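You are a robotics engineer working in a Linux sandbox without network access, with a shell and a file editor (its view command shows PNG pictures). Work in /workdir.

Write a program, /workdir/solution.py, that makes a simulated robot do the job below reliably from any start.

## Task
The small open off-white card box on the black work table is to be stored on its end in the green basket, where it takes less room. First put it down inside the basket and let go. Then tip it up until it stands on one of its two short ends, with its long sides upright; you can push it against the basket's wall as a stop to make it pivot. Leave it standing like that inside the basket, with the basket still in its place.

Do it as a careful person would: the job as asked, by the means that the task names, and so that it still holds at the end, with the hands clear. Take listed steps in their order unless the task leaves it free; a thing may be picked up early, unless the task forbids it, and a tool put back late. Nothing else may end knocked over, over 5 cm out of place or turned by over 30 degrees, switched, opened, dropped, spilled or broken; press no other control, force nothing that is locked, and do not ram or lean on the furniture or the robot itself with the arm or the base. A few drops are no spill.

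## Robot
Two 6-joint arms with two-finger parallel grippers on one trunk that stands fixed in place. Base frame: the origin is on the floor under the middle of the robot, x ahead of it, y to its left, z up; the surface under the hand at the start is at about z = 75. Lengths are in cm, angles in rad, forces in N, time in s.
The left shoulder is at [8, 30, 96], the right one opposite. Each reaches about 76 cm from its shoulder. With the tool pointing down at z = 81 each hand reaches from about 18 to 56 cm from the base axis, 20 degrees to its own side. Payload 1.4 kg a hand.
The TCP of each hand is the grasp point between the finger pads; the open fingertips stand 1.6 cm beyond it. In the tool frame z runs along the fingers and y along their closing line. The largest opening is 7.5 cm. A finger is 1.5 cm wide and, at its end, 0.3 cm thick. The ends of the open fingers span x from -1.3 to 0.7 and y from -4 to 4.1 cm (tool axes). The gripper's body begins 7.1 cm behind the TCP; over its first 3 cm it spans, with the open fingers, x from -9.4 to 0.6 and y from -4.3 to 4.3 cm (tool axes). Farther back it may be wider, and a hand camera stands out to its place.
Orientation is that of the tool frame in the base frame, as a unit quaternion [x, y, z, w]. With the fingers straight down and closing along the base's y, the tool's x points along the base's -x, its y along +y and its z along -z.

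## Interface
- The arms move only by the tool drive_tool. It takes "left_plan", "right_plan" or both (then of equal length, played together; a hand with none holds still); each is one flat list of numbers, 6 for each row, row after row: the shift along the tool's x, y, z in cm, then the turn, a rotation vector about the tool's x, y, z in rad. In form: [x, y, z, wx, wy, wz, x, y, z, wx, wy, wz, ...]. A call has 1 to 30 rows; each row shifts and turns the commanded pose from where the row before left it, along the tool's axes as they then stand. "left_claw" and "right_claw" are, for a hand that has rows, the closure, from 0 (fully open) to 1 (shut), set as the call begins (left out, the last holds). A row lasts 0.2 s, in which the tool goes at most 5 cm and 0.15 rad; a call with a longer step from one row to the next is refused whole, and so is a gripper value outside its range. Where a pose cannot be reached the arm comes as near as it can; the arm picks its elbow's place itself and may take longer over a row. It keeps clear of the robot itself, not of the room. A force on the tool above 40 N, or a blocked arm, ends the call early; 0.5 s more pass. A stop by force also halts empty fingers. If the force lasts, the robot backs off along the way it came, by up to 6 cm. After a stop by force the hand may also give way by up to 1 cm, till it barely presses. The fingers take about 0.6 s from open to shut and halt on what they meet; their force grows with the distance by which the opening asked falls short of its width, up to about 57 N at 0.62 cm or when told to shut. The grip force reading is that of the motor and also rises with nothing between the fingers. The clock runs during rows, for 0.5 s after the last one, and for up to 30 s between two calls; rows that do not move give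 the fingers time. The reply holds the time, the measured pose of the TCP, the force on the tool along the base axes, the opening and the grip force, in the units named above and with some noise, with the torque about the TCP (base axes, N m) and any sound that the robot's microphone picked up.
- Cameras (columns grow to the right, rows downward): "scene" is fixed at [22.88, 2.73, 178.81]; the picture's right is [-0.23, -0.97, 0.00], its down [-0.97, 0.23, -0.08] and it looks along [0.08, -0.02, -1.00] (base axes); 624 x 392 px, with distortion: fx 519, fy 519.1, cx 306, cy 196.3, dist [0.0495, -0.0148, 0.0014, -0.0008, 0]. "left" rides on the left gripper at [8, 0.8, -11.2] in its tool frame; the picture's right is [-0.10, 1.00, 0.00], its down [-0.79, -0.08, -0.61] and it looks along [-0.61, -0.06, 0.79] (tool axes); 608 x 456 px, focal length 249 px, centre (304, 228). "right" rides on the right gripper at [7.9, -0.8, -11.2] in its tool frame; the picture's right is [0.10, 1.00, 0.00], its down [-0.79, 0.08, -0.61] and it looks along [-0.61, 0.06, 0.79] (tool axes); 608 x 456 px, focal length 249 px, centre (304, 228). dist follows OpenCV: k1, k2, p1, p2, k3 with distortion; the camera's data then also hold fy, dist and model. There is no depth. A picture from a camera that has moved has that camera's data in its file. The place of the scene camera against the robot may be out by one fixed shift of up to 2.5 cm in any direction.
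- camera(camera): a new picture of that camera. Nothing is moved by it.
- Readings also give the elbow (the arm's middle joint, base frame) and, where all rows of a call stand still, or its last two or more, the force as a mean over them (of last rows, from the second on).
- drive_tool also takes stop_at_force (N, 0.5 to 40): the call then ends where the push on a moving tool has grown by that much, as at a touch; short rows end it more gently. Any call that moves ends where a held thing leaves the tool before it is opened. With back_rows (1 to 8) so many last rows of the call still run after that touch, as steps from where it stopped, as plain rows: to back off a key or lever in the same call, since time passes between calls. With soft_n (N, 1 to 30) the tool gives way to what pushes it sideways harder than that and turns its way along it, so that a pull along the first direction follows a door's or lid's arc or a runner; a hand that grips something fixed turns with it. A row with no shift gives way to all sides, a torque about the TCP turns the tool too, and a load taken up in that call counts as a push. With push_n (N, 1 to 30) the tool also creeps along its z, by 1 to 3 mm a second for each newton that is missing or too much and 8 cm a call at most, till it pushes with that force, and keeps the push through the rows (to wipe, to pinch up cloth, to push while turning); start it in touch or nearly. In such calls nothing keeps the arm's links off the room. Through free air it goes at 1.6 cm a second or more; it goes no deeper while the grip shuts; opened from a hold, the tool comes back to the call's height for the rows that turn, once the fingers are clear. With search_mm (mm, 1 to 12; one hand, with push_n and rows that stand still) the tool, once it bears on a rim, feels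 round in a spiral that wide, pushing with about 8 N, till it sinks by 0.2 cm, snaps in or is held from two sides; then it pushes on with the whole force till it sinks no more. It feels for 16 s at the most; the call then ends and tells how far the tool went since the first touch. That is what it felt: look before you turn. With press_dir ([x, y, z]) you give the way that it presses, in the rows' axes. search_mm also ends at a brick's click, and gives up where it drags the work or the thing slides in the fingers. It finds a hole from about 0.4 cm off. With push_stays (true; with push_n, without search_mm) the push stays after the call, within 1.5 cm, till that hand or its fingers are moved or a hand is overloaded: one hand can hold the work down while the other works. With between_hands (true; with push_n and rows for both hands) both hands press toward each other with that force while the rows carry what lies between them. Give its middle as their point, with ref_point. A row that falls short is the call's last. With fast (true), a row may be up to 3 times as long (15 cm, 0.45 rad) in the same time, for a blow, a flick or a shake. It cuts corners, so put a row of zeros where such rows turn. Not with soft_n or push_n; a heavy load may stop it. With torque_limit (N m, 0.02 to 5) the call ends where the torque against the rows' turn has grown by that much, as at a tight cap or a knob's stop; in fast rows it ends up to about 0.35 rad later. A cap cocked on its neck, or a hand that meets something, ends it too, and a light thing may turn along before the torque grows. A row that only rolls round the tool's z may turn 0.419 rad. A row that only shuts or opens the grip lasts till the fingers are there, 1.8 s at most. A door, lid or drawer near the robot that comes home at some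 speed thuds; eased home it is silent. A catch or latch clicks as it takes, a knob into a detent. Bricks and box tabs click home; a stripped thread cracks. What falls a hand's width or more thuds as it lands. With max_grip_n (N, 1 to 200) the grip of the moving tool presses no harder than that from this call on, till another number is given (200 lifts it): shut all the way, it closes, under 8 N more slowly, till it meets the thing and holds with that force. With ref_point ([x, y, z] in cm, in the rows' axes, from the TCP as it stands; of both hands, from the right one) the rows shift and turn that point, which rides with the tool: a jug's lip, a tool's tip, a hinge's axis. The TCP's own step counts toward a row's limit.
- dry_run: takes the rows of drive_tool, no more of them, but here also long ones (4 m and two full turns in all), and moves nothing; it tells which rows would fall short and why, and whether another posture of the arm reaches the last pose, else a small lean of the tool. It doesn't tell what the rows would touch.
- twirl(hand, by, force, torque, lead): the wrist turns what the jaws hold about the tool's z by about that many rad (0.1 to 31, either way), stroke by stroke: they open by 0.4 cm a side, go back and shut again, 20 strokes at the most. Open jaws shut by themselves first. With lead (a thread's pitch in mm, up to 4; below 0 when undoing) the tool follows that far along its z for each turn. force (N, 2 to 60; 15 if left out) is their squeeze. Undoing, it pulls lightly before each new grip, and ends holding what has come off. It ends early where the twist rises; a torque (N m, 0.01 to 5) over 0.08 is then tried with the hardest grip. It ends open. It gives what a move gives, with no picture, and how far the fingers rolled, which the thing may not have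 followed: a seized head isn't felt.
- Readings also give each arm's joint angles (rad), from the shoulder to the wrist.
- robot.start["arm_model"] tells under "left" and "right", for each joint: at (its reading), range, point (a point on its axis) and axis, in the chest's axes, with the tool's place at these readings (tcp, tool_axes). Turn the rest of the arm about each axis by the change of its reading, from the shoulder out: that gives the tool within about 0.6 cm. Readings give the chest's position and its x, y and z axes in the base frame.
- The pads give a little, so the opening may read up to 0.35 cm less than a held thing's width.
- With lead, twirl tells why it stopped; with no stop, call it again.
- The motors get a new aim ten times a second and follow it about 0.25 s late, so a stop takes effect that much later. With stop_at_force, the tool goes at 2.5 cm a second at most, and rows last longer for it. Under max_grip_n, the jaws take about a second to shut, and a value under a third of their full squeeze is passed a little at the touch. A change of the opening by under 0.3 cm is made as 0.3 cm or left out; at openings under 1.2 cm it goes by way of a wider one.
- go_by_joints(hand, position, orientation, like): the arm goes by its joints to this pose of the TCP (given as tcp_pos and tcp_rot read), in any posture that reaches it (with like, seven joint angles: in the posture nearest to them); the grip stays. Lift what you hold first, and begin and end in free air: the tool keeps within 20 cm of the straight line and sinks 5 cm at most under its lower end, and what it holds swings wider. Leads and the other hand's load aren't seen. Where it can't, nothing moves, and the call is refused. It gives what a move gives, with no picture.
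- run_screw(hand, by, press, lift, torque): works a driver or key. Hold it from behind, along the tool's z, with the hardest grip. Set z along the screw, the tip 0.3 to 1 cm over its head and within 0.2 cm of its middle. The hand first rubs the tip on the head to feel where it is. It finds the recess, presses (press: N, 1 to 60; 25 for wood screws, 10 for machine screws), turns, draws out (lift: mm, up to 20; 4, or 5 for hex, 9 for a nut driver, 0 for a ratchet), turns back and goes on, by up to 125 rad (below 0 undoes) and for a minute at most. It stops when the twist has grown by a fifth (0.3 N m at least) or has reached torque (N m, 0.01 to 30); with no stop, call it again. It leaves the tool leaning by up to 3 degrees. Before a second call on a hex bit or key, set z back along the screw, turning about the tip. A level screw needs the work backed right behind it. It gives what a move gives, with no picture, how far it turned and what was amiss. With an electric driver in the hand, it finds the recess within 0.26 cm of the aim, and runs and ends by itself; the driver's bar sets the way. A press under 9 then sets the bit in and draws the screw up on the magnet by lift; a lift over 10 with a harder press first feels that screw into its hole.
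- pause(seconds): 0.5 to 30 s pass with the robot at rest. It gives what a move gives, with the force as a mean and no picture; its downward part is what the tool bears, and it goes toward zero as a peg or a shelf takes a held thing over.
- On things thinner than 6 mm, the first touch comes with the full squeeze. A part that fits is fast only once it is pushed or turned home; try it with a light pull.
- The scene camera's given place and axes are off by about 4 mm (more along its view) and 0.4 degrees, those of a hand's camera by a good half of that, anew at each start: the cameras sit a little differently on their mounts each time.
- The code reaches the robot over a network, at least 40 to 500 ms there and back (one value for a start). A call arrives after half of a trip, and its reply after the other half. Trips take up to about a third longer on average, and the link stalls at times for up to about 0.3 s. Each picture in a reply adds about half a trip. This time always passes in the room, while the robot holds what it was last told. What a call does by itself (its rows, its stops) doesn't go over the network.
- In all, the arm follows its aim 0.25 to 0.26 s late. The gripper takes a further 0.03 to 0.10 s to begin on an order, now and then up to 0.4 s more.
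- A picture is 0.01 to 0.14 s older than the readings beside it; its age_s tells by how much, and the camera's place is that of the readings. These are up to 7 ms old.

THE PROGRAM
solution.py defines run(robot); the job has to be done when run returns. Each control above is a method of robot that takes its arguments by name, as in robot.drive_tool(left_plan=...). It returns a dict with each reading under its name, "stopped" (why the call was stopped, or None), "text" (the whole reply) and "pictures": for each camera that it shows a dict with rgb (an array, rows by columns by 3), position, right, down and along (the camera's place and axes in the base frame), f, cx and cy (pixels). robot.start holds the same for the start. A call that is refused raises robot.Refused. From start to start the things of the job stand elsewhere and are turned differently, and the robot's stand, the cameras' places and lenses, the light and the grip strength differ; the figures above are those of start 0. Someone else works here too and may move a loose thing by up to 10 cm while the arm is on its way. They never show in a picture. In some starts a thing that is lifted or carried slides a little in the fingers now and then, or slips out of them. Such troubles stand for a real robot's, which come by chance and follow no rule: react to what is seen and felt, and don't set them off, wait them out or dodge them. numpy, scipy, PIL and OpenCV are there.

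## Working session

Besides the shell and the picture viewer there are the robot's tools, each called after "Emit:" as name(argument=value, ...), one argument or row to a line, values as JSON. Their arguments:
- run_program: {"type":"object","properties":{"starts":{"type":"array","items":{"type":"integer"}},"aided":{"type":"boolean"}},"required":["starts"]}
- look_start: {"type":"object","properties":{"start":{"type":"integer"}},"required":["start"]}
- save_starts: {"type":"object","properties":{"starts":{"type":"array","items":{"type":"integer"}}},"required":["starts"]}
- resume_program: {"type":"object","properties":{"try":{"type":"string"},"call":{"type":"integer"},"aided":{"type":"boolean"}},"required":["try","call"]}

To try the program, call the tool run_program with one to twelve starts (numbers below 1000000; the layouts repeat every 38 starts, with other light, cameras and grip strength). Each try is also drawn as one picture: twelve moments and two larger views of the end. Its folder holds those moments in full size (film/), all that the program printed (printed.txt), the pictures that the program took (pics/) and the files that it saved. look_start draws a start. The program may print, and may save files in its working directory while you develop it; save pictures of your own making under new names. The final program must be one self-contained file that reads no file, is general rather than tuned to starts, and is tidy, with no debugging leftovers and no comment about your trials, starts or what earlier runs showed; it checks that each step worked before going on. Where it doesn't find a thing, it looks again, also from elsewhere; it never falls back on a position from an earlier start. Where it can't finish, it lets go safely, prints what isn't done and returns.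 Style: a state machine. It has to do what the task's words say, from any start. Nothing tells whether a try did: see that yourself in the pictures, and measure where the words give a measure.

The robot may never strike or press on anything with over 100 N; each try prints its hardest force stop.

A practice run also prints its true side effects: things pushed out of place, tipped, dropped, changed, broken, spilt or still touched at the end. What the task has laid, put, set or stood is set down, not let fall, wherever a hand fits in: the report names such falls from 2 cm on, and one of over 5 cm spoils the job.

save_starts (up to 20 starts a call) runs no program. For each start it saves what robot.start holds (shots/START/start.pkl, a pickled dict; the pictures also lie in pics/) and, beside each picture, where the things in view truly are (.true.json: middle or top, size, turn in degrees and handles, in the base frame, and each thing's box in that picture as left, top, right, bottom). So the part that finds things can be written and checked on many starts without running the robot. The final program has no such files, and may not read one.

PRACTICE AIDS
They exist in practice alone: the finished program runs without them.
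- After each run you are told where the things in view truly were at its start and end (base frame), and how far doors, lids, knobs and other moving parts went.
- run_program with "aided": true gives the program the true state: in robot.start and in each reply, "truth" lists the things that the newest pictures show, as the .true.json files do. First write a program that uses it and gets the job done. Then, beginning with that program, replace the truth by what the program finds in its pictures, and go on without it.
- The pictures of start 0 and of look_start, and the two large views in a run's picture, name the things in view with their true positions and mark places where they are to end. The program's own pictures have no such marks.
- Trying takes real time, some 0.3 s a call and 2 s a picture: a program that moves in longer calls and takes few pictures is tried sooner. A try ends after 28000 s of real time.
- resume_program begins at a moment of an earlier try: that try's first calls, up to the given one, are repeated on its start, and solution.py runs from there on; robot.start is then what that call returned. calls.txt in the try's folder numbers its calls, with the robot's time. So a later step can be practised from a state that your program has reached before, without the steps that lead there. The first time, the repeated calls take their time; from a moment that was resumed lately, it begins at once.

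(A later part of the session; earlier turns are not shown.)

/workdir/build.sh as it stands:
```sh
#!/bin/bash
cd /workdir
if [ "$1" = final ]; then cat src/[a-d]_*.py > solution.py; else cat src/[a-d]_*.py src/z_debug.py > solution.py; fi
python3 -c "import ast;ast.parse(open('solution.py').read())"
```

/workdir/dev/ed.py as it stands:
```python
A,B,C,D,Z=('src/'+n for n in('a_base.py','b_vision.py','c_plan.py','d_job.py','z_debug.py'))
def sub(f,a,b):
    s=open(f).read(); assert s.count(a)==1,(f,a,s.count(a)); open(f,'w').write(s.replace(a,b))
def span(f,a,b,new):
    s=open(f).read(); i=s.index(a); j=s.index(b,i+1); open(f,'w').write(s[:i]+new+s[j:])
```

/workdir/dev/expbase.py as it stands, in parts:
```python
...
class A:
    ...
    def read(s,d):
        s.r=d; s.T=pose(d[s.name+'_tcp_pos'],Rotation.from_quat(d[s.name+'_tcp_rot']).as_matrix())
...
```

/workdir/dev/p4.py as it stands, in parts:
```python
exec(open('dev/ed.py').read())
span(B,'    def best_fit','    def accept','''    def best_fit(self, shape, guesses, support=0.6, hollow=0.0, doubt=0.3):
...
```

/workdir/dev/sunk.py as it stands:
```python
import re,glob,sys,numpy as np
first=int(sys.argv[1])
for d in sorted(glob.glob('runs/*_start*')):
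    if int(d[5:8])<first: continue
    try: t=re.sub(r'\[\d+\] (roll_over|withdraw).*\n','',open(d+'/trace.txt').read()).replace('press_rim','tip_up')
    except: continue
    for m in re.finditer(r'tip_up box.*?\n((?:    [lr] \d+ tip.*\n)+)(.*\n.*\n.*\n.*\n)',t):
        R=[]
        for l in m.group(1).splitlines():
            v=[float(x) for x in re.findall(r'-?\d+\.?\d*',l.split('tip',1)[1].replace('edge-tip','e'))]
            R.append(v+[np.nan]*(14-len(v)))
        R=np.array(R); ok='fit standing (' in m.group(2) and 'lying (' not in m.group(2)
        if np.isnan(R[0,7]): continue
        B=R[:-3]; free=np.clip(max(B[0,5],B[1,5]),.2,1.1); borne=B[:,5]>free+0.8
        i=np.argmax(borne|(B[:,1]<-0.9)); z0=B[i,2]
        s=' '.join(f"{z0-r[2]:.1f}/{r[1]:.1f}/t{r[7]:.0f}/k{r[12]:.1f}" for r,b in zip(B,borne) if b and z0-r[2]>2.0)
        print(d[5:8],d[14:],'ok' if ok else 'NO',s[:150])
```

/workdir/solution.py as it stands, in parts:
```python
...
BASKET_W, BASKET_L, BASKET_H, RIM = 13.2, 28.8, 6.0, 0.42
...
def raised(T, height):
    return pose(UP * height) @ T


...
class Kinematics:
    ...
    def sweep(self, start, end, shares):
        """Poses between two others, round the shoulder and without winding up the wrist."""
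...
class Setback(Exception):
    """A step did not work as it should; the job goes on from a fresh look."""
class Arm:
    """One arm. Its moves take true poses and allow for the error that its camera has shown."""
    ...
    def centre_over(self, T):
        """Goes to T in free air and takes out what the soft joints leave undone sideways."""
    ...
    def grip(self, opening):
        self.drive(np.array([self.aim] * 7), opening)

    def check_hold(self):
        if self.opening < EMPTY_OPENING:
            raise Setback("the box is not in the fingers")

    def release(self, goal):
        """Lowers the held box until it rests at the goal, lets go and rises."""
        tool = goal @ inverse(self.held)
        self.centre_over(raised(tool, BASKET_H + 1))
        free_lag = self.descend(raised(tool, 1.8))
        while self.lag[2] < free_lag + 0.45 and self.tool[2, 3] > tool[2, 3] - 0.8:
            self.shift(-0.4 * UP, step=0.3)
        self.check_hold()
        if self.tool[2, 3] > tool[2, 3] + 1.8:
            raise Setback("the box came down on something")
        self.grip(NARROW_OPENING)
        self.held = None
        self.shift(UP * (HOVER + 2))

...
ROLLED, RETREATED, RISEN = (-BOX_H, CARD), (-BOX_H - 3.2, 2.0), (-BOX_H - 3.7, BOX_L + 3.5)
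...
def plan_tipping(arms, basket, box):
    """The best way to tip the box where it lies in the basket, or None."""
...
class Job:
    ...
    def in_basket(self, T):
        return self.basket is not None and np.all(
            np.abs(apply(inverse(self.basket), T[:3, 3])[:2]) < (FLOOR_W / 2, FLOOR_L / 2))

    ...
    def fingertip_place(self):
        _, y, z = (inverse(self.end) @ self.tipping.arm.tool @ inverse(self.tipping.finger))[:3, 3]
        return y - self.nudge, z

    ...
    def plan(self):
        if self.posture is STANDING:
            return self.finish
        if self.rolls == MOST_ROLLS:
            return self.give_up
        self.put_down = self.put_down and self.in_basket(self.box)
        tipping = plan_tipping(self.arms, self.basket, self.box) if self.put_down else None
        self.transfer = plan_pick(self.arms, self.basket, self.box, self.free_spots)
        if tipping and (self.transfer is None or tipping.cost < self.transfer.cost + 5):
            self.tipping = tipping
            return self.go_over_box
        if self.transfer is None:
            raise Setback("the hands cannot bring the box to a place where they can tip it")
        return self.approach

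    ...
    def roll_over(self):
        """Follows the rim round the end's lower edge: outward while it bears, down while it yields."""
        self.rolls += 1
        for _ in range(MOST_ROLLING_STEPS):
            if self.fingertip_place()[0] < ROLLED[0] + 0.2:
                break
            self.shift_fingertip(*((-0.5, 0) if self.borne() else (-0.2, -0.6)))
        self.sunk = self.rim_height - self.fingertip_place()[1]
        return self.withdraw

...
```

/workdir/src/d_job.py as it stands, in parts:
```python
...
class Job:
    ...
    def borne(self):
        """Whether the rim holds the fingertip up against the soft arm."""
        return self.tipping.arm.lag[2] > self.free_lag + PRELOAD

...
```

```bash
cd /workdir; cat > /tmp/e3.py <<'EOF'
exec(open('dev/ed.py').read())
sub(D,"if self.fingertip_place()[0] < ROLLED[0] + 0.2:","if self.fingertip_place()[0] < ROLLED[0]:")
sub(A,"""        self.centre_over(raised(tool, BASKET_H + 1))
""","""        self.centre_over(raised(tool, BASKET_H + 1))
        self.check_hold()
""")
sub(D,"""        tipping = plan_tipping(self.arms, self.basket, self.box) if self.put_down else None
""","""        tipping = plan_tipping(self.arms, self.basket, self.box) if self.in_basket(self.box) else None
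""")
sub(D,"if tipping and (self.transfer is None or tipping.cost < self.transfer.cost + 5):","if tipping and (self.transfer is None or self.put_down and tipping.cost < self.transfer.cost + 5):")
EOF
python3 /tmp/e3.py; cat > dev/drop.py <<'EOF'

_trav=Arm.travel; _dropped=[False]
def _travel(self,T,opening=None):
    if self.held is None or _dropped[0]: return _trav(self,T,opening)
    _dropped[0]=True
    f=[0.02,0.5,0.7,0.85,1.0][int(abs(self.robot.start['right_tcp_pos'][0])*100)%5]
    _trav(self,self.kinematics.sweep(self.aim,T,np.array([f]))[0])
    self.grip(1.2); self.grip(0); print('test drop at',f)
    raise Setback('test drop')
Arm.travel=_travel
EOF
./build.sh; cat dev/drop.py >> solution.py
```

```text
(no output)
```

Emit:
run_program(
  starts=[70,71,72,73,74,75],
  aided=true,
)

```text
start 70: the program ran to its end; ended at 450 s after 205 calls; force stops 0; side effects: none; picture: runs/030_start70/film.png
truly, at the start (base frame, cm): small white box middle [29.1, 37.8, 76.7], turned 111.0 degrees; green basket top [39.1, 10.4, 75.4], turned 76.0 degrees; green basket middle [39.1, 10.4, 78.0], turned 76.0 degrees; lid middle [40.3, 50.2, 80.9], turned -135.0 degrees; lidded box middle [40.3, 50.2, 78.0], turned -135.0 degrees; bench scale tare button middle [54.4, 28.2, 76.9], slid to -0.0 (shut 0.0, open 0.2); bench scale middle [56.6, 38.2, 75.9], turned -45.0 degrees; work lamp middle [57.9, 59.5, 97.8], turned 45.0 degrees; parts scoop middle [64.3, 27.3, 77.1], turned -135.0 degrees; cord lock button middle [62.2, 16.8, 75.4], slid to -0.0 (shut 0.0, open 0.4)
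truly, at the end (base frame, cm): small white box middle [43.0, 22.3, 78.2], turned 81.0 degrees; green basket top [39.1, 10.4, 75.4], turned 76.0 degrees; green basket middle [39.1, 10.4, 78.0], turned 76.0 degrees; lid middle [40.3, 50.2, 80.9], turned -135.0 degrees; lidded box middle [40.3, 50.2, 78.0], turned -135.0 degrees; work lamp middle [57.9, 59.5, 97.8], turned 45.0 degrees; bench scale middle [56.6, 38.2, 75.9], turned -45.0 degrees; bench scale tare button middle [54.4, 28.2, 76.9], slid to -0.0 (shut 0.0, open 0.2)
truly, parts that move: bench scale tare button slides from 0 (shut) to 2 (open) mm: -0 at the start, -0 to -0 on the way, -0 at the end; cord lock button slides from 0 (shut) to 4 (open) mm: -0 at the start, -0 to -0 on the way, -0 at the end; work lamp switch slides from 0 (shut) to 2 (open) mm: -0 at the start, -0 to -0 on the way, -0 at the end
test drop at 0.85
carry: test drop
scan: the box was not found
scan: the box was not found
scan: the box was not found
scan: the box was not found
scan: the box was not found
scan: the box was not found
scan: the box was not found
scan: the box was not found
Not done: the box has not been put into the basket, nor stood on its end.
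surv plan appr pinc plan appr pinc carr ! reco surv scan ! reco surv scan ! reco surv scan ! reco surv scan ! reco surv scan ! reco surv scan ! reco surv scan ! reco surv scan ! reco

start 71: the program ran to its end; ended at 152 s after 83 calls; force stops 0; side effects: none; picture: runs/030_start71/film.png
truly, at the start (base frame, cm): small white box middle [34.9, 20.1, 76.7], turned 16.0 degrees; green basket top [37.1, -10.6, 75.4], turned 17.0 degrees; green basket middle [37.1, -10.6, 78.0], turned 17.0 degrees; bench scale tare button middle [53.4, -13.5, 76.9], slid to -0.0 (shut 0.0, open 0.2); lid middle [59.0, 12.0, 80.9], turned -180.0 degrees; finished cord lock middle [51.4, -27.6, 75.4], turned -134.0 degrees; lidded box middle [59.0, 12.0, 78.0], turned -180.0 degrees; cord lock button middle [52.3, -31.2, 75.4], slid to -0.0 (shut 0.0, open 0.4); finished cord lock middle [52.8, -30.8, 75.4], turned -51.0 degrees; finished cord lock middle [54.6, -28.4, 75.4], turned 119.0 degrees; parts scoop middle [59.8, -21.2, 77.1], turned -180.0 degrees; finished cord lock middle [55.9, -31.8, 75.4], turned 81.0 degrees; bench scale middle [62.0, -8.0, 75.9], turned -90.0 degrees; cord lock button middle [57.8, -29.4, 75.4], slid to -0.0 (shut 0.0, open 0.4); finished cord lock middle [58.5, -29.4, 75.4], turned -86.0 degrees; finished cord lock middle [59.6, -32.1, 75.4], turned 70.0 degrees
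truly, at the end (base frame, cm): small white box middle [37.5, -8.5, 79.6], turned 20.0 degrees; green basket middle [37.9, -10.3, 78.0], turned 17.0 degrees; shell stock bag middle [56.9, -50.1, 76.6]; cord lock button middle [52.3, -31.2, 75.4], slid to -0.0 (shut 0.0, open 0.4); finished cord lock middle [52.8, -30.8, 75.4], turned -51.0 degrees; spring stock bag middle [57.2, -39.5, 76.1]; cord lock button middle [50.9, -27.1, 75.4], slid to -0.0 (shut 0.0, open 0.4); finished cord lock middle [51.4, -27.6, 75.4], turned -134.0 degrees; scorched reject shell middle [51.5, -67.0, 75.4], turned 125.0 degrees; finished cord lock middle [55.9, -31.8, 75.4], turned 81.0 degrees; finished cord lock middle [54.6, -28.4, 75.4], turned 119.0 degrees; cord lock button middle [56.5, -31.9, 75.4], slid to -0.0 (shut 0.0, open 0.4); cord lock button middle [55.2, -28.1, 75.4], slid to -0.0 (shut 0.0, open 0.4)
truly, parts that move: bench scale tare button slides from 0 (shut) to 2 (open) mm: -0 at the start, -0 to -0 on the way, -0 at the end; cord lock button slides from 0 (shut) to 4 (open) mm: -0 at the start, -0 to -0 on the way, -0 at the end; work lamp switch slides from 0 (shut) to 2 (open) mm: -0 at the start, -0 to -0 on the way, -0 at the end
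test drop at 1.0
carry: test drop
Done: the box stands on its end in the basket.
surv scan plan appr pinc plan appr pinc carr ! reco surv plan appr pinc carr set_ plan go_o aim_ pres roll with chec fini

start 72: the program ran to its end; ended at 156 s after 78 calls; force stops 0; side effects: none; picture: runs/030_start72/film.png
truly, at the start (base frame, cm): small white box middle [54.4, 25.4, 76.7], turned 61.0 degrees; green basket top [42.5, -9.0, 75.4], turned -160.0 degrees; green basket middle [42.5, -9.0, 78.0], turned -160.0 degrees; bench scale tare button middle [63.4, -8.5, 76.9], slid to -0.0 (shut 0.0, open 0.2); cord lock button middle [60.9, -22.1, 75.4], slid to -0.0 (shut 0.0, open 0.4)
truly, at the end (base frame, cm): small white box middle [42.8, -8.4, 79.6], turned 19.0 degrees; green basket top [42.2, -8.1, 75.4], turned -160.0 degrees; green basket middle [42.2, -8.1, 78.0], turned -160.0 degrees
truly, parts that move: bench scale tare button slides from 0 (shut) to 2 (open) mm: -0 at the start, -0 to -0 on the way, -0 at the end; cord lock button slides from 0 (shut) to 4 (open) mm: -0 at the start, -0 to -0 on the way, -0 at the end; work lamp switch slides from 0 (shut) to 2 (open) mm: -0 at the start, -0 to -0 on the way, -0 at the end
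test drop at 0.5
carry: test drop
Done: the box stands on its end in the basket.
surv plan appr pinc plan appr pinc carr ! reco surv plan appr pinc carr set_ plan go_o aim_ pres roll with chec fini

start 73: the program ran to its end; ended at 170 s after 82 calls; force stops 0; side effects: none; picture: runs/030_start73/film.png
truly, at the start (base frame, cm): small white box middle [47.2, 21.3, 76.7], turned 141.0 degrees; green basket top [32.5, -3.8, 75.4], turned -171.0 degrees; green basket middle [32.5, -3.8, 78.0], turned -171.0 degrees; bench scale tare button middle [58.4, -13.5, 76.9], slid to -0.0 (shut 0.0, open 0.2); cord lock button middle [55.9, -27.1, 75.4], slid to -0.0 (shut 0.0, open 0.4); finished cord lock middle [56.4, -27.6, 75.4], turned -134.0 degrees
truly, at the end (base frame, cm): small white box middle [32.5, -2.7, 79.6], turned -169.0 degrees; green basket top [32.7, -4.6, 75.4], turned -171.0 degrees; green basket middle [32.7, -4.6, 78.0], turned -171.0 degrees; cord lock button middle [57.3, -31.2, 75.4], slid to -0.0 (shut 0.0, open 0.4)
truly, parts that move: bench scale tare button slides from 0 (shut) to 2 (open) mm: -0 at the start, -0 to -0 on the way, -0 at the end; cord lock button slides from 0 (shut) to 4 (open) mm: -0 at the start, -0 to -0 on the way, -0 at the end
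test drop at 0.5
carry: test drop
press_rim: the fingertip has missed the rim
Done: the box stands on its end in the basket.
surv plan appr pinc carr ! reco surv plan appr pinc carr set_ plan go_o aim_ pres ! reco surv plan go_o aim_ pres roll with chec fini

start 74: the program ran to its end; ended at 132 s after 70 calls; force stops 0; side effects: none; picture: runs/030_start74/film.png
truly, at the start (base frame, cm): small white box middle [41.1, 14.2, 76.7], turned 154.0 degrees; green basket top [43.5, -11.6, 75.4], turned -163.0 degrees; green basket middle [43.5, -11.6, 78.0], turned -163.0 degrees; cord lock button middle [60.9, -22.1, 75.4], slid to -0.0 (shut 0.0, open 0.4); finished cord lock middle [61.4, -22.6, 75.4], turned -134.0 degrees; bench scale tare button middle [63.4, -8.5, 76.9], slid to -0.0 (shut 0.0, open 0.2); cord lock button middle [62.3, -26.2, 75.4], slid to -0.0 (shut 0.0, open 0.4); finished cord lock middle [62.8, -25.8, 75.4], turned -51.0 degrees; finished cord lock middle [64.6, -23.4, 75.4], turned 119.0 degrees; cord lock button middle [65.2, -23.1, 75.4], slid to -0.0 (shut 0.0, open 0.4)
truly, at the end (base frame, cm): small white box middle [43.6, -8.5, 79.6], turned -159.0 degrees; green basket top [43.8, -10.6, 75.4], turned -162.0 degrees; green basket middle [43.8, -10.6, 78.0], turned -162.0 degrees
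truly, parts that move: cord lock button slides from 0 (shut) to 4 (open) mm: -0 at the start, -0 to -0 on the way, -0 at the end; bench scale tare button slides from 0 (shut) to 2 (open) mm: -0 at the start, -0 to -0 on the way, -0 at the end
test drop at 0.85
carry: test drop
Done: the box stands on its end in the basket.
surv plan appr pinc carr ! reco surv plan appr pinc carr set_ plan go_o aim_ pres roll with chec fini

start 75: the program ran to its end; ended at 138 s after 71 calls; force stops 0; side effects: none; picture: runs/030_start75/film.png
truly, at the start (base frame, cm): small white box middle [35.2, 10.3, 76.7], turned 59.0 degrees; green basket top [37.2, -17.3, 75.4], turned 177.0 degrees; green basket middle [37.2, -17.3, 78.0], turned 177.0 degrees; cord lock button middle [55.9, -27.1, 75.4], slid to -0.0 (shut 0.0, open 0.4); finished cord lock middle [56.4, -27.6, 75.4], turned -134.0 degrees; cord lock button middle [57.3, -31.3, 75.4], slid to -0.0 (shut 0.0, open 0.4); finished cord lock middle [57.8, -30.8, 75.4], turned -51.0 degrees; bench scale tare button middle [58.4, -13.5, 76.9], slid to -0.0 (shut 0.0, open 0.2); finished cord lock middle [59.6, -28.4, 75.4], turned 119.0 degrees; finished cord lock middle [60.8, -31.9, 75.4], turned 81.0 degrees; cord lock button middle [62.8, -29.4, 75.4], slid to -0.0 (shut 0.0, open 0.4); finished cord lock middle [63.5, -29.4, 75.4], turned -86.0 degrees; parts scoop middle [64.8, -21.2, 77.1], turned 180.0 degrees; finished cord lock middle [64.6, -32.1, 75.4], turned 70.0 degrees; spring stock bag middle [62.2, -39.5, 76.1]; finished cord lock middle [67.1, -28.6, 75.4], turned 19.0 degrees
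truly, at the end (base frame, cm): small white box middle [37.9, -15.6, 79.6], turned -1.0 degrees; green basket top [37.6, -17.6, 75.4], turned 177.0 degrees; green basket middle [37.6, -17.6, 78.0], turned 177.0 degrees
truly, parts that move: cord lock button slides from 0 (shut) to 4 (open) mm: -0 at the start, -0 to -0 on the way, -0 at the end; bench scale tare button slides from 0 (shut) to 2 (open) mm: -0 at the start, -0 to -0 on the way, -0 at the end
test drop at 0.7
carry: test drop
Done: the box stands on its end in the basket.
surv plan appr pinc carr ! reco surv plan appr pinc carr set_ plan go_o aim_ pres roll with chec fini
```

```bash
cd /workdir; grep -A16 "aim_at_rim" runs/030_start73/trace.txt | cut -c1-170; grep -B3 -A8 "press_rim" runs/030_start73/trace.txt | tail -8 | cut -c1-170;  python3 dev/tipstat.py 30; python3 dev/sunk.py 30; head -12 runs/030_start71/trace.txt | cut -c1-170
```

```text
[43] aim_at_rim box (33.4 -7.4 75.4 y-174) bk (32.9 -3.4 75.0 y6)
    r 5 at [33.42 -3.31 83.23] lag [-0.16 -0.25  0.16] op 1.49
  pic 8 right TRUE box [33.2, -7.7, 77.1] -172.0 t0 bk [32.5, -3.8, 78.0] -171.0 t0
    fit lying (33.2 -7.2 75.4 y-175) sup 1.00 seen 0.94 dbt 0.02 hol 0.49 miss 0.13 err [0.91 1.19 0.59]
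    r 1 at [33.26 -2.94 82.6 ] lag [-0.11 -0.09  0.35] op 1.49
[46] press_rim box (33.2 -7.2 75.4 y-175) bk (32.9 -3.4 75.0 y6)
    r 3 tip [-0.29 -0.56  4.42] lag [-0.16 -0.26  0.57] F1 t0 edge-tip 0.84 x0.1 y-172 bk [0. 0.] y-171
    r 1 tip [ 0.13 -0.08  3.82] lag [-0.03 -0.12  0.27] F1 t0 edge-tip 0.75 x0.1 y-172 bk [0. 0.] y-171
    r 2 tip [ 0.03 -0.22  3.57] lag [-0.12 -0.26  0.62] F1 t0 edge-tip 0.90 x0.1 y-172 bk [0. 0.] y-171
    r 2 tip [-0.02 -0.25  2.89] lag [-0.17 -0.28  0.54] F2 t0 edge-tip 0.92 x0.1 y-172 bk [0. 0.] y-171
    r 2 tip [-0.02 -0.23  2.23] lag [-0.18 -0.27  0.48] F2 t0 edge-tip 0.91 x0.1 y-172 bk [0. 0.] y-171
  !! Setback('the fingertip has missed the rim')
[51] recover box (33.2 -7.2 75.4 y-175) bk (32.9 -3.4 75.0 y6)
    r 9 at [33.12 -3.37 86.28] lag [-0.12 -0.25 -0.72] op 1.49
[52] survey box (33.2 -7.2 75.4 y-175) bk (32.9 -3.4 75.0 y6)
    r 27 at [ 23.6  -46.36 100.72] lag [ 0.03  0.02 -0.28] op 1.49
  pic 9 scene TRUE box [33.1, -8.6, 77.1] -171.0 t0 bk [32.5, -3.8, 78.0] -171.0 t0
--
[56] aim_at_rim box (33.3 -8.4 75.4 y-173) bk (32.9 -3.6 75.0 y6)
    r 5 at [33.54 -4.16 83.56] lag [0.14 0.13 0.46] op 1.49
  pic 11 right TRUE box [33.1, -8.6, 77.1] -171.0 t0 bk [32.5, -3.8, 78.0] -171.0 t0
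    fit lying (33.1 -8.1 75.4 y6) sup 1.00 seen 0.98 dbt 0.02 hol 0.50 miss 0.13 err [0.71 1.65 0.58]
    r 1 at [33.39 -4.01 82.64] lag [0.21 0.08 0.38] op 1.49
[59] press_rim box (33.1 -8.1 75.4 y-174) bk (32.9 -3.6 75.0 y6)
    r 3 tip [ 0.   -0.16  4.35] lag [-0.21 -0.24  0.53] F3 t0 edge-tip 0.44 x0.0 y-171 bk [0. 0.] y-171
    r 1 tip [-0.08 -0.09  4.32] lag [-0.29 -0.35  0.8 ] F3 t0 edge-tip 0.37 x0.0 y-171 bk [0. 0.] y-171
    r 2 tip [-0.11 -0.08  4.24] lag [-0.31 -0.35  1.32] F7 t0 edge-tip 0.47 x-0.1 y-171 bk [0. 0.] y-171
    r 2 tip [-0.17 -0.04  4.19] lag [-0.36 -0.31  1.88] F10 t0 edge-tip 0.43 x-0.1 y-171 bk [0. 0.] y-171
[63] roll_over box (33.1 -8.1 75.4 y-174) bk (32.9 -3.6 75.0 y6)
    r 2 tip [-0.15 -0.14  4.2 ] lag [-0.32  0.06  1.89] F8 t0 edge-tip 0.53 x-0.1 y-171 bk [0. 0.] y-171
    r 2 tip [-0.15 -0.58  4.18] lag [-0.32  0.12  1.87] F8 t7 edge-tip 0.49 x-0.1 y-171 bk [0. 0.] y-171
    r 2 tip [-0.1  -1.54  3.24] lag [-0.28 -0.33  0.93] F1 t52 edge-tip 0.37 x-0.1 y-171 bk [-0.07  1.21] y-171
    r 2 tip [-0.05 -1.6   2.21] lag [-0.24 -0.19  0.5 ] F2 t73 edge-tip -0.00 x-0.0 y-171 bk [-0.07  1.21] y-171
    r 2 tip [ 0.1  -1.52  1.49] lag [-0.1   0.08  0.38] F2 t89 edge-tip -0.08 x0.1 y-169 bk [-0.07  1.21] y-171
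    r 2 tip [ 0.03 -1.67  1.22] lag [-0.17  0.13  0.71] F3 t89 edge-tip -0.03 x0.1 y-169 bk [-0.07  1.21] y-171
    r 3 tip [ 0.   -0.16  4.35] lag [-0.21 -0.24  0.53] F3 t0 edge-tip 0.44 x0.0 y-171 bk [0. 0.] y-171
    r 1 tip [-0.08 -0.09  4.32] lag [-0.29 -0.35  0.8 ] F3 t0 edge-tip 0.37 x0.0 y-171 bk [0. 0.] y-171
    r 2 tip [-0.11 -0.08  4.24] lag [-0.31 -0.35  1.32] F7 t0 edge-tip 0.47 x-0.1 y-171 bk [0. 0.] y-171
    r 2 tip [-0.17 -0.04  4.19] lag [-0.36 -0.31  1.88] F10 t0 edge-tip 0.43 x-0.1 y-171 bk [0. 0.] y-171
[63] roll_over box (33.1 -8.1 75.4 y-174) bk (32.9 -3.6 75.0 y6)
    r 2 tip [-0.15 -0.14  4.2 ] lag [-0.32  0.06  1.89] F8 t0 edge-tip 0.53 x-0.1 y-171 bk [0. 0.] y-171
    r 2 tip [-0.15 -0.58  4.18] lag [-0.32  0.12  1.87] F8 t7 edge-tip 0.49 x-0.1 y-171 bk [0. 0.] y-171
    r 2 tip [-0.1  -1.54  3.24] lag [-0.28 -0.33  0.93] F1 t52 edge-tip 0.37 x-0.1 y-171 bk [-0.07  1.21] y-171
030_start71    r ok n17 y0 -0.31 bear y -0.23 z 3.70 zmin0 3.64 end y -3.7 z  0.56 dz 3.14 ylag 0.8 e0  0.67 e[ 0.35  0.50] eN  0.72 tN 90
030_start72    r ok n19 y0 -0.14 bear y -0.09 z 3.24 zmin0 3.16 end y -4.0 z -0.06 dz 3.30 ylag 1.0 e0  0.83 e[ 0.71  0.78] eN  1.10 tN 92
030 71 ok 3.1/-2.4/t90/k1.3 3.1/-2.7/t90/k1.0 3.1/-3.2/t90/k0.5 3.1/-3.7/t90/k0.1
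030 72 ok 3.3/-3.1/t90/k0.9 3.3/-3.2/t91/k0.9 3.3/-3.4/t92/k0.9 3.3/-4.0/t92/k0.9
030 73 NO 
030 73 ok 3.1/-1.7/t90/k1.2 3.1/-1.9/t91/k1.2 3.1/-1.9/t92/k1.2 3.1/-2.1/t93/k1.1 3.1/-2.7/t93/k1.0 3.1/-3.3/t93/k0.9
030 74 ok 3.1/-2.2/t90/k0.8 3.1/-2.3/t91/k0.8 3.1/-2.6/t92/k0.6 3.1/-3.3/t92/k0.1 3.1/-3.9/t91/k-0.5
030 75 ok 3.2/-2.4/t90/k1.6 3.1/-2.6/t91/k1.4 3.1/-3.2/t90/k0.9 3.1/-3.8/t91/k0.3
[0] survey box None bk None
    l 15 at [ 23.72  46.45 100.89] lag [ 0.17  0.09 -0.11] op 7.5
    r 15 at [ 23.66 -46.35 100.88] lag [ 0.09  0.01 -0.12] op 7.5
  pic 0 scene TRUE box [34.9, 20.1, 76.7] 16.0 t0 bk [37.1, -10.6, 78.0] 17.0 t0
    fit basket (38.8 -11.1 75.0 y18) sup 1.00 seen 1.00 dbt 0.09 hol 0.00 miss 0.40 err [ 0.04 -0.05 -0.12]
    fit lying None
[3] scan box None bk (38.8 -11.1 75.0 y18)
    r 21 at [ 40.68 -10.15  94.36] lag [ 0.12 -0.07  0.36] op 7.5
  pic 1 right TRUE box [34.9, 20.1, 76.7] 16.0 t0 bk [37.1, -10.6, 78.0] 17.0 t0
    fit basket (37.4 -10.5 75.0 y18) sup 1.00 seen 0.72 dbt 0.03 hol 0.00 miss 0.10 err [ 2.82 -0.78  0.17]
    fit lying None
    r 21 at [ 23.7  -46.35 100.93] lag [ 0.13  0.01 -0.07] op 7.5Traceback (most recent call last):
  File "/workdir/dev/tipstat.py", line 15, in <module>
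    s=f"{d[5:]:14s} {m.group(1)[4]} {'ok' if ok else 'NO'} n{len(B):2d} y0 {B[2,1]:5.2f} bear y {B[i,1]:5.2f} z {B[i,2]:.2f} zmin0 {B[:j or None,2].min():.2f} end y {B[-1,1]:.1f} z {B[-1,2]:5.2f} dz {B[i,2]-B[-1,2]:.2f} ylag {B[-1,4]:.1f}"
                                                                            ~^^^^^
IndexError: index 2 is out of bounds for axis 0 with size 2
```

View /workdir/runs/030_start70/film.png

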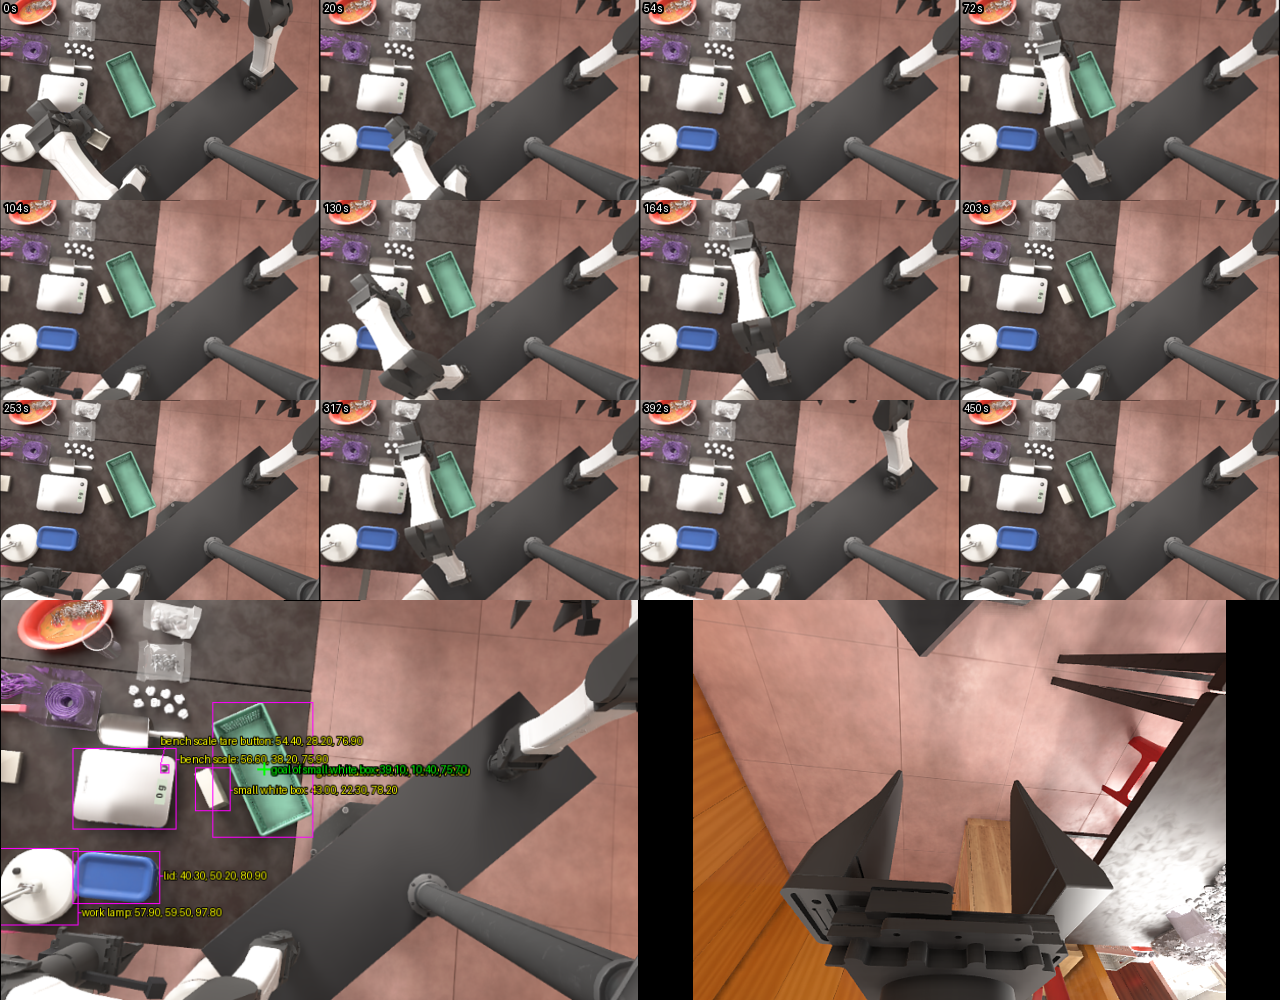

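```bash
cd /workdir; grep -A26 "tip_up" runs/024_start136/trace.txt | head -27 | cut -c1-140; cat > dev/path.py <<'EOF'
import re,glob,sys,numpy as np
first=int(sys.argv[1]); out=[]
for d in sorted(glob.glob('runs/*_start*')):
    if int(d[5:8])<first or d[5:8]=='026': continue
    try: t=re.sub(r'\[\d+\] (roll_over|withdraw).*\n','',open(d+'/trace.txt').read()).replace('press_rim','tip_up')
    except: continue
    for m in re.finditer(r'tip_up box.*?\n((?:    [lr] \d+ tip.*\n)+)(.*\n.*\n.*\n.*\n)',t):
        R=[]
        for l in m.group(1).splitlines():
            v=[float(x) for x in re.findall(r'-?\d+\.?\d*',l.split('tip',1)[1].replace('edge-tip','e'))]
            R.append(v+[np.nan]*(14-len(v)))
        R=np.array(R); ok='fit standing (' in m.group(2) and 'lying (' not in m.group(2)
        if len(R)<9: continue
        B=R[:-3]; free=np.clip(max(B[0,5],B[1,5]),.2,1.1); borne=B[:,5]>free+0.8
        i=np.argmax(borne|(B[:,1]<-0.9)); y0,z0=B[i,1:3]
        s=z0-B[i:,2]; y=B[i:,1]; b=borne[i:]
        far=min([yy for yy,ss,bb in zip(y,s,b) if bb and ss<1.5] or [9])
        out.append((far,d[5:8],d[14:],ok,round(s[-1],1)))
out.sort(); print(len(out)); print(*out[:14],sep='\n'); print([o for o in out if not o[3]])
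EOF
python3 dev/path.py 19
```

```text
[66] tip_up box (48.4 -10.2 75.4 y-177) bk (48.7 -14.5 75.0 y4)
    r 3 tip [0.14 0.28 4.53] lag [ 0.37 -0.1   0.56] F1 t0 edge-tip -0.00 x0.7 y1 bk [0. 0.] y-179
    r 1 tip [0.01 0.22 4.26] lag [ 0.36 -0.04  0.59] F3 t0 edge-tip 0.06 x0.7 y1 bk [0. 0.] y-179
    r 2 tip [-0.02  0.22  3.55] lag [ 0.34 -0.04  0.47] F2 t0 edge-tip 0.06 x0.7 y1 bk [0. 0.] y-179
    r 2 tip [0.08 0.26 3.15] lag [ 0.43 -0.    0.68] F2 t0 edge-tip 0.02 x0.7 y1 bk [0. 0.] y-179
    r 2 tip [0.16 0.29 2.82] lag [0.5  0.02 0.95] F4 t0 edge-tip -0.01 x0.7 y1 bk [0. 0.] y-179
    r 2 tip [0.29 0.45 2.65] lag [0.62 0.18 1.38] F5 t0 edge-tip -0.27 x0.7 y1 bk [0. 0.] y-179
    r 2 tip [0.43 0.65 2.42] lag [0.75 0.37 1.76] F6 t0 edge-tip -0.47 x0.7 y1 bk [0. 0.] y-179
    r 2 tip [0.56 0.45 2.39] lag [0.87 0.66 1.73] F6 t0 edge-tip -0.17 x0.7 y1 bk [0. 0.] y-179
    r 2 tip [0.58 0.41 2.38] lag [0.89 1.09 1.72] F7 t0 edge-tip -0.23 x0.8 y1 bk [0. 0.] y-179
    r 2 tip [ 0.48 -0.43  2.1 ] lag [0.8  0.78 1.44] F4 t18 edge-tip -0.54 x0.8 y1 bk [ 0.1  -0.01] y-179
    r 2 tip [ 0.02 -1.38  1.3 ] lag [0.36 0.35 0.63] F2 t34 edge-tip -1.14 x0.8 y0 bk [ 0.1  -0.01] y-179
    r 2 tip [-0.02 -1.59  0.86] lag [0.33 0.34 0.79] F3 t39 edge-tip -1.35 x0.8 y0 bk [ 0.1  -0.01] y-179
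    r 2 tip [ 0.05 -1.63  0.81] lag [0.39 0.49 1.34] F7 t40 edge-tip -1.39 x0.8 y0 bk [ 0.1  -0.01] y-179
    r 2 tip [ 0.27 -1.63  0.75] lag [0.59 0.69 1.89] F8 t41 edge-tip -1.39 x1.0 y0 bk [0.31 0.08] y-179
    r 2 tip [ 0.32 -1.7   0.76] lag [0.64 1.09 1.9 ] F7 t42 edge-tip -1.39 x1.1 y0 bk [0.31 0.08] y-179
    r 2 tip [ 0.9  -2.6   0.57] lag [1.18 0.7  1.72] F5 t61 edge-tip -1.43 x1.0 y-1 bk [0.31 0.08] y-179
    r 2 tip [ 1.   -2.79  0.53] lag [1.27 1.   1.68] F4 t63 edge-tip -1.35 x0.9 y-3 bk [0.31 0.08] y-179
    r 2 tip [ 0.93 -3.09  0.48] lag [1.21 1.19 1.63] F5 t65 edge-tip -1.35 x1.0 y-6 bk [ 0.3  -0.02] y-179
    r 2 tip [ 0.97 -3.47  0.46] lag [1.25 1.3  1.61] F4 t66 edge-tip -1.42 x1.0 y-6 bk [ 0.38 -0.32] y-179
    r 7 tip [ 0.85 -3.68  1.65] lag [-0.04 -0.14 -0.04] F-1 t41 edge-tip -0.75 x1.2 y-9 bk [ 0.16 -0.61] y-179
    r 10 tip [ 0.93 -6.72  1.6 ] lag [ 0.06  0.04 -0.39] F-1 t62 edge-tip 1.04 x0.9 y-7 bk [ 0.16 -0.61] y-179
    r 30 tip [ 0.69 -7.23 11.22] lag [-0.15  0.03 -1.13] F-2 t0 edge-tip 4.36 x1.5 y-9 bk [ 0.16 -0.61] y-179
[88] check box (48.8 -16.4 75.4 y3) bk (48.7 -14.5 75.0 y4)
  pic 10 right TRUE box [50.1, -14.0, 77.1] -9.0 t0 bk [49.3, -14.9, 78.0] -179.0 t0
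    fit lying (49.3 -13.5 75.4 y174) sup 1.00 seen 0.63 dbt 0.03 hol 0.64 miss 0.13 err [ 1.79 -0.36 -0.17]
    fit standing None
81
(np.float64(-1.94), '030', '72', True, np.float64(3.3))
(np.float64(-1.89), '029', '186', True, np.float64(3.3))
(np.float64(-1.82), '029', '181', True, np.float64(3.2))
(np.float64(-1.73), '025', '136', True, np.float64(3.2))
(np.float64(-1.72), '025', '65', True, np.float64(3.2))
(np.float64(-1.52), '023', '136', True, np.float64(2.8))
(np.float64(-1.52), '025', '46', True, np.float64(3.2))
(np.float64(-1.47), '028', '142', True, np.float64(3.1))
(np.float64(-1.45), '025', '61', True, np.float64(3.2))
(np.float64(-1.31), '030', '71', True, np.float64(3.1))
(np.float64(-1.24), '029', '183', True, np.float64(3.2))
(np.float64(-1.21), '023', '141', True, np.float64(3.2))
(np.float64(-1.2), '019', '1', True, np.float64(3.1))
(np.float64(-1.17), '030', '75', True, np.float64(3.1))
[(np.float64(-0.67), '029', '183', False, np.float64(3.4)), (np.float64(-0.43), '024', '136', False, np.float64(2.0)), (np.float64(-0.23), '023', '136', False, np.float64(2.3))]
```

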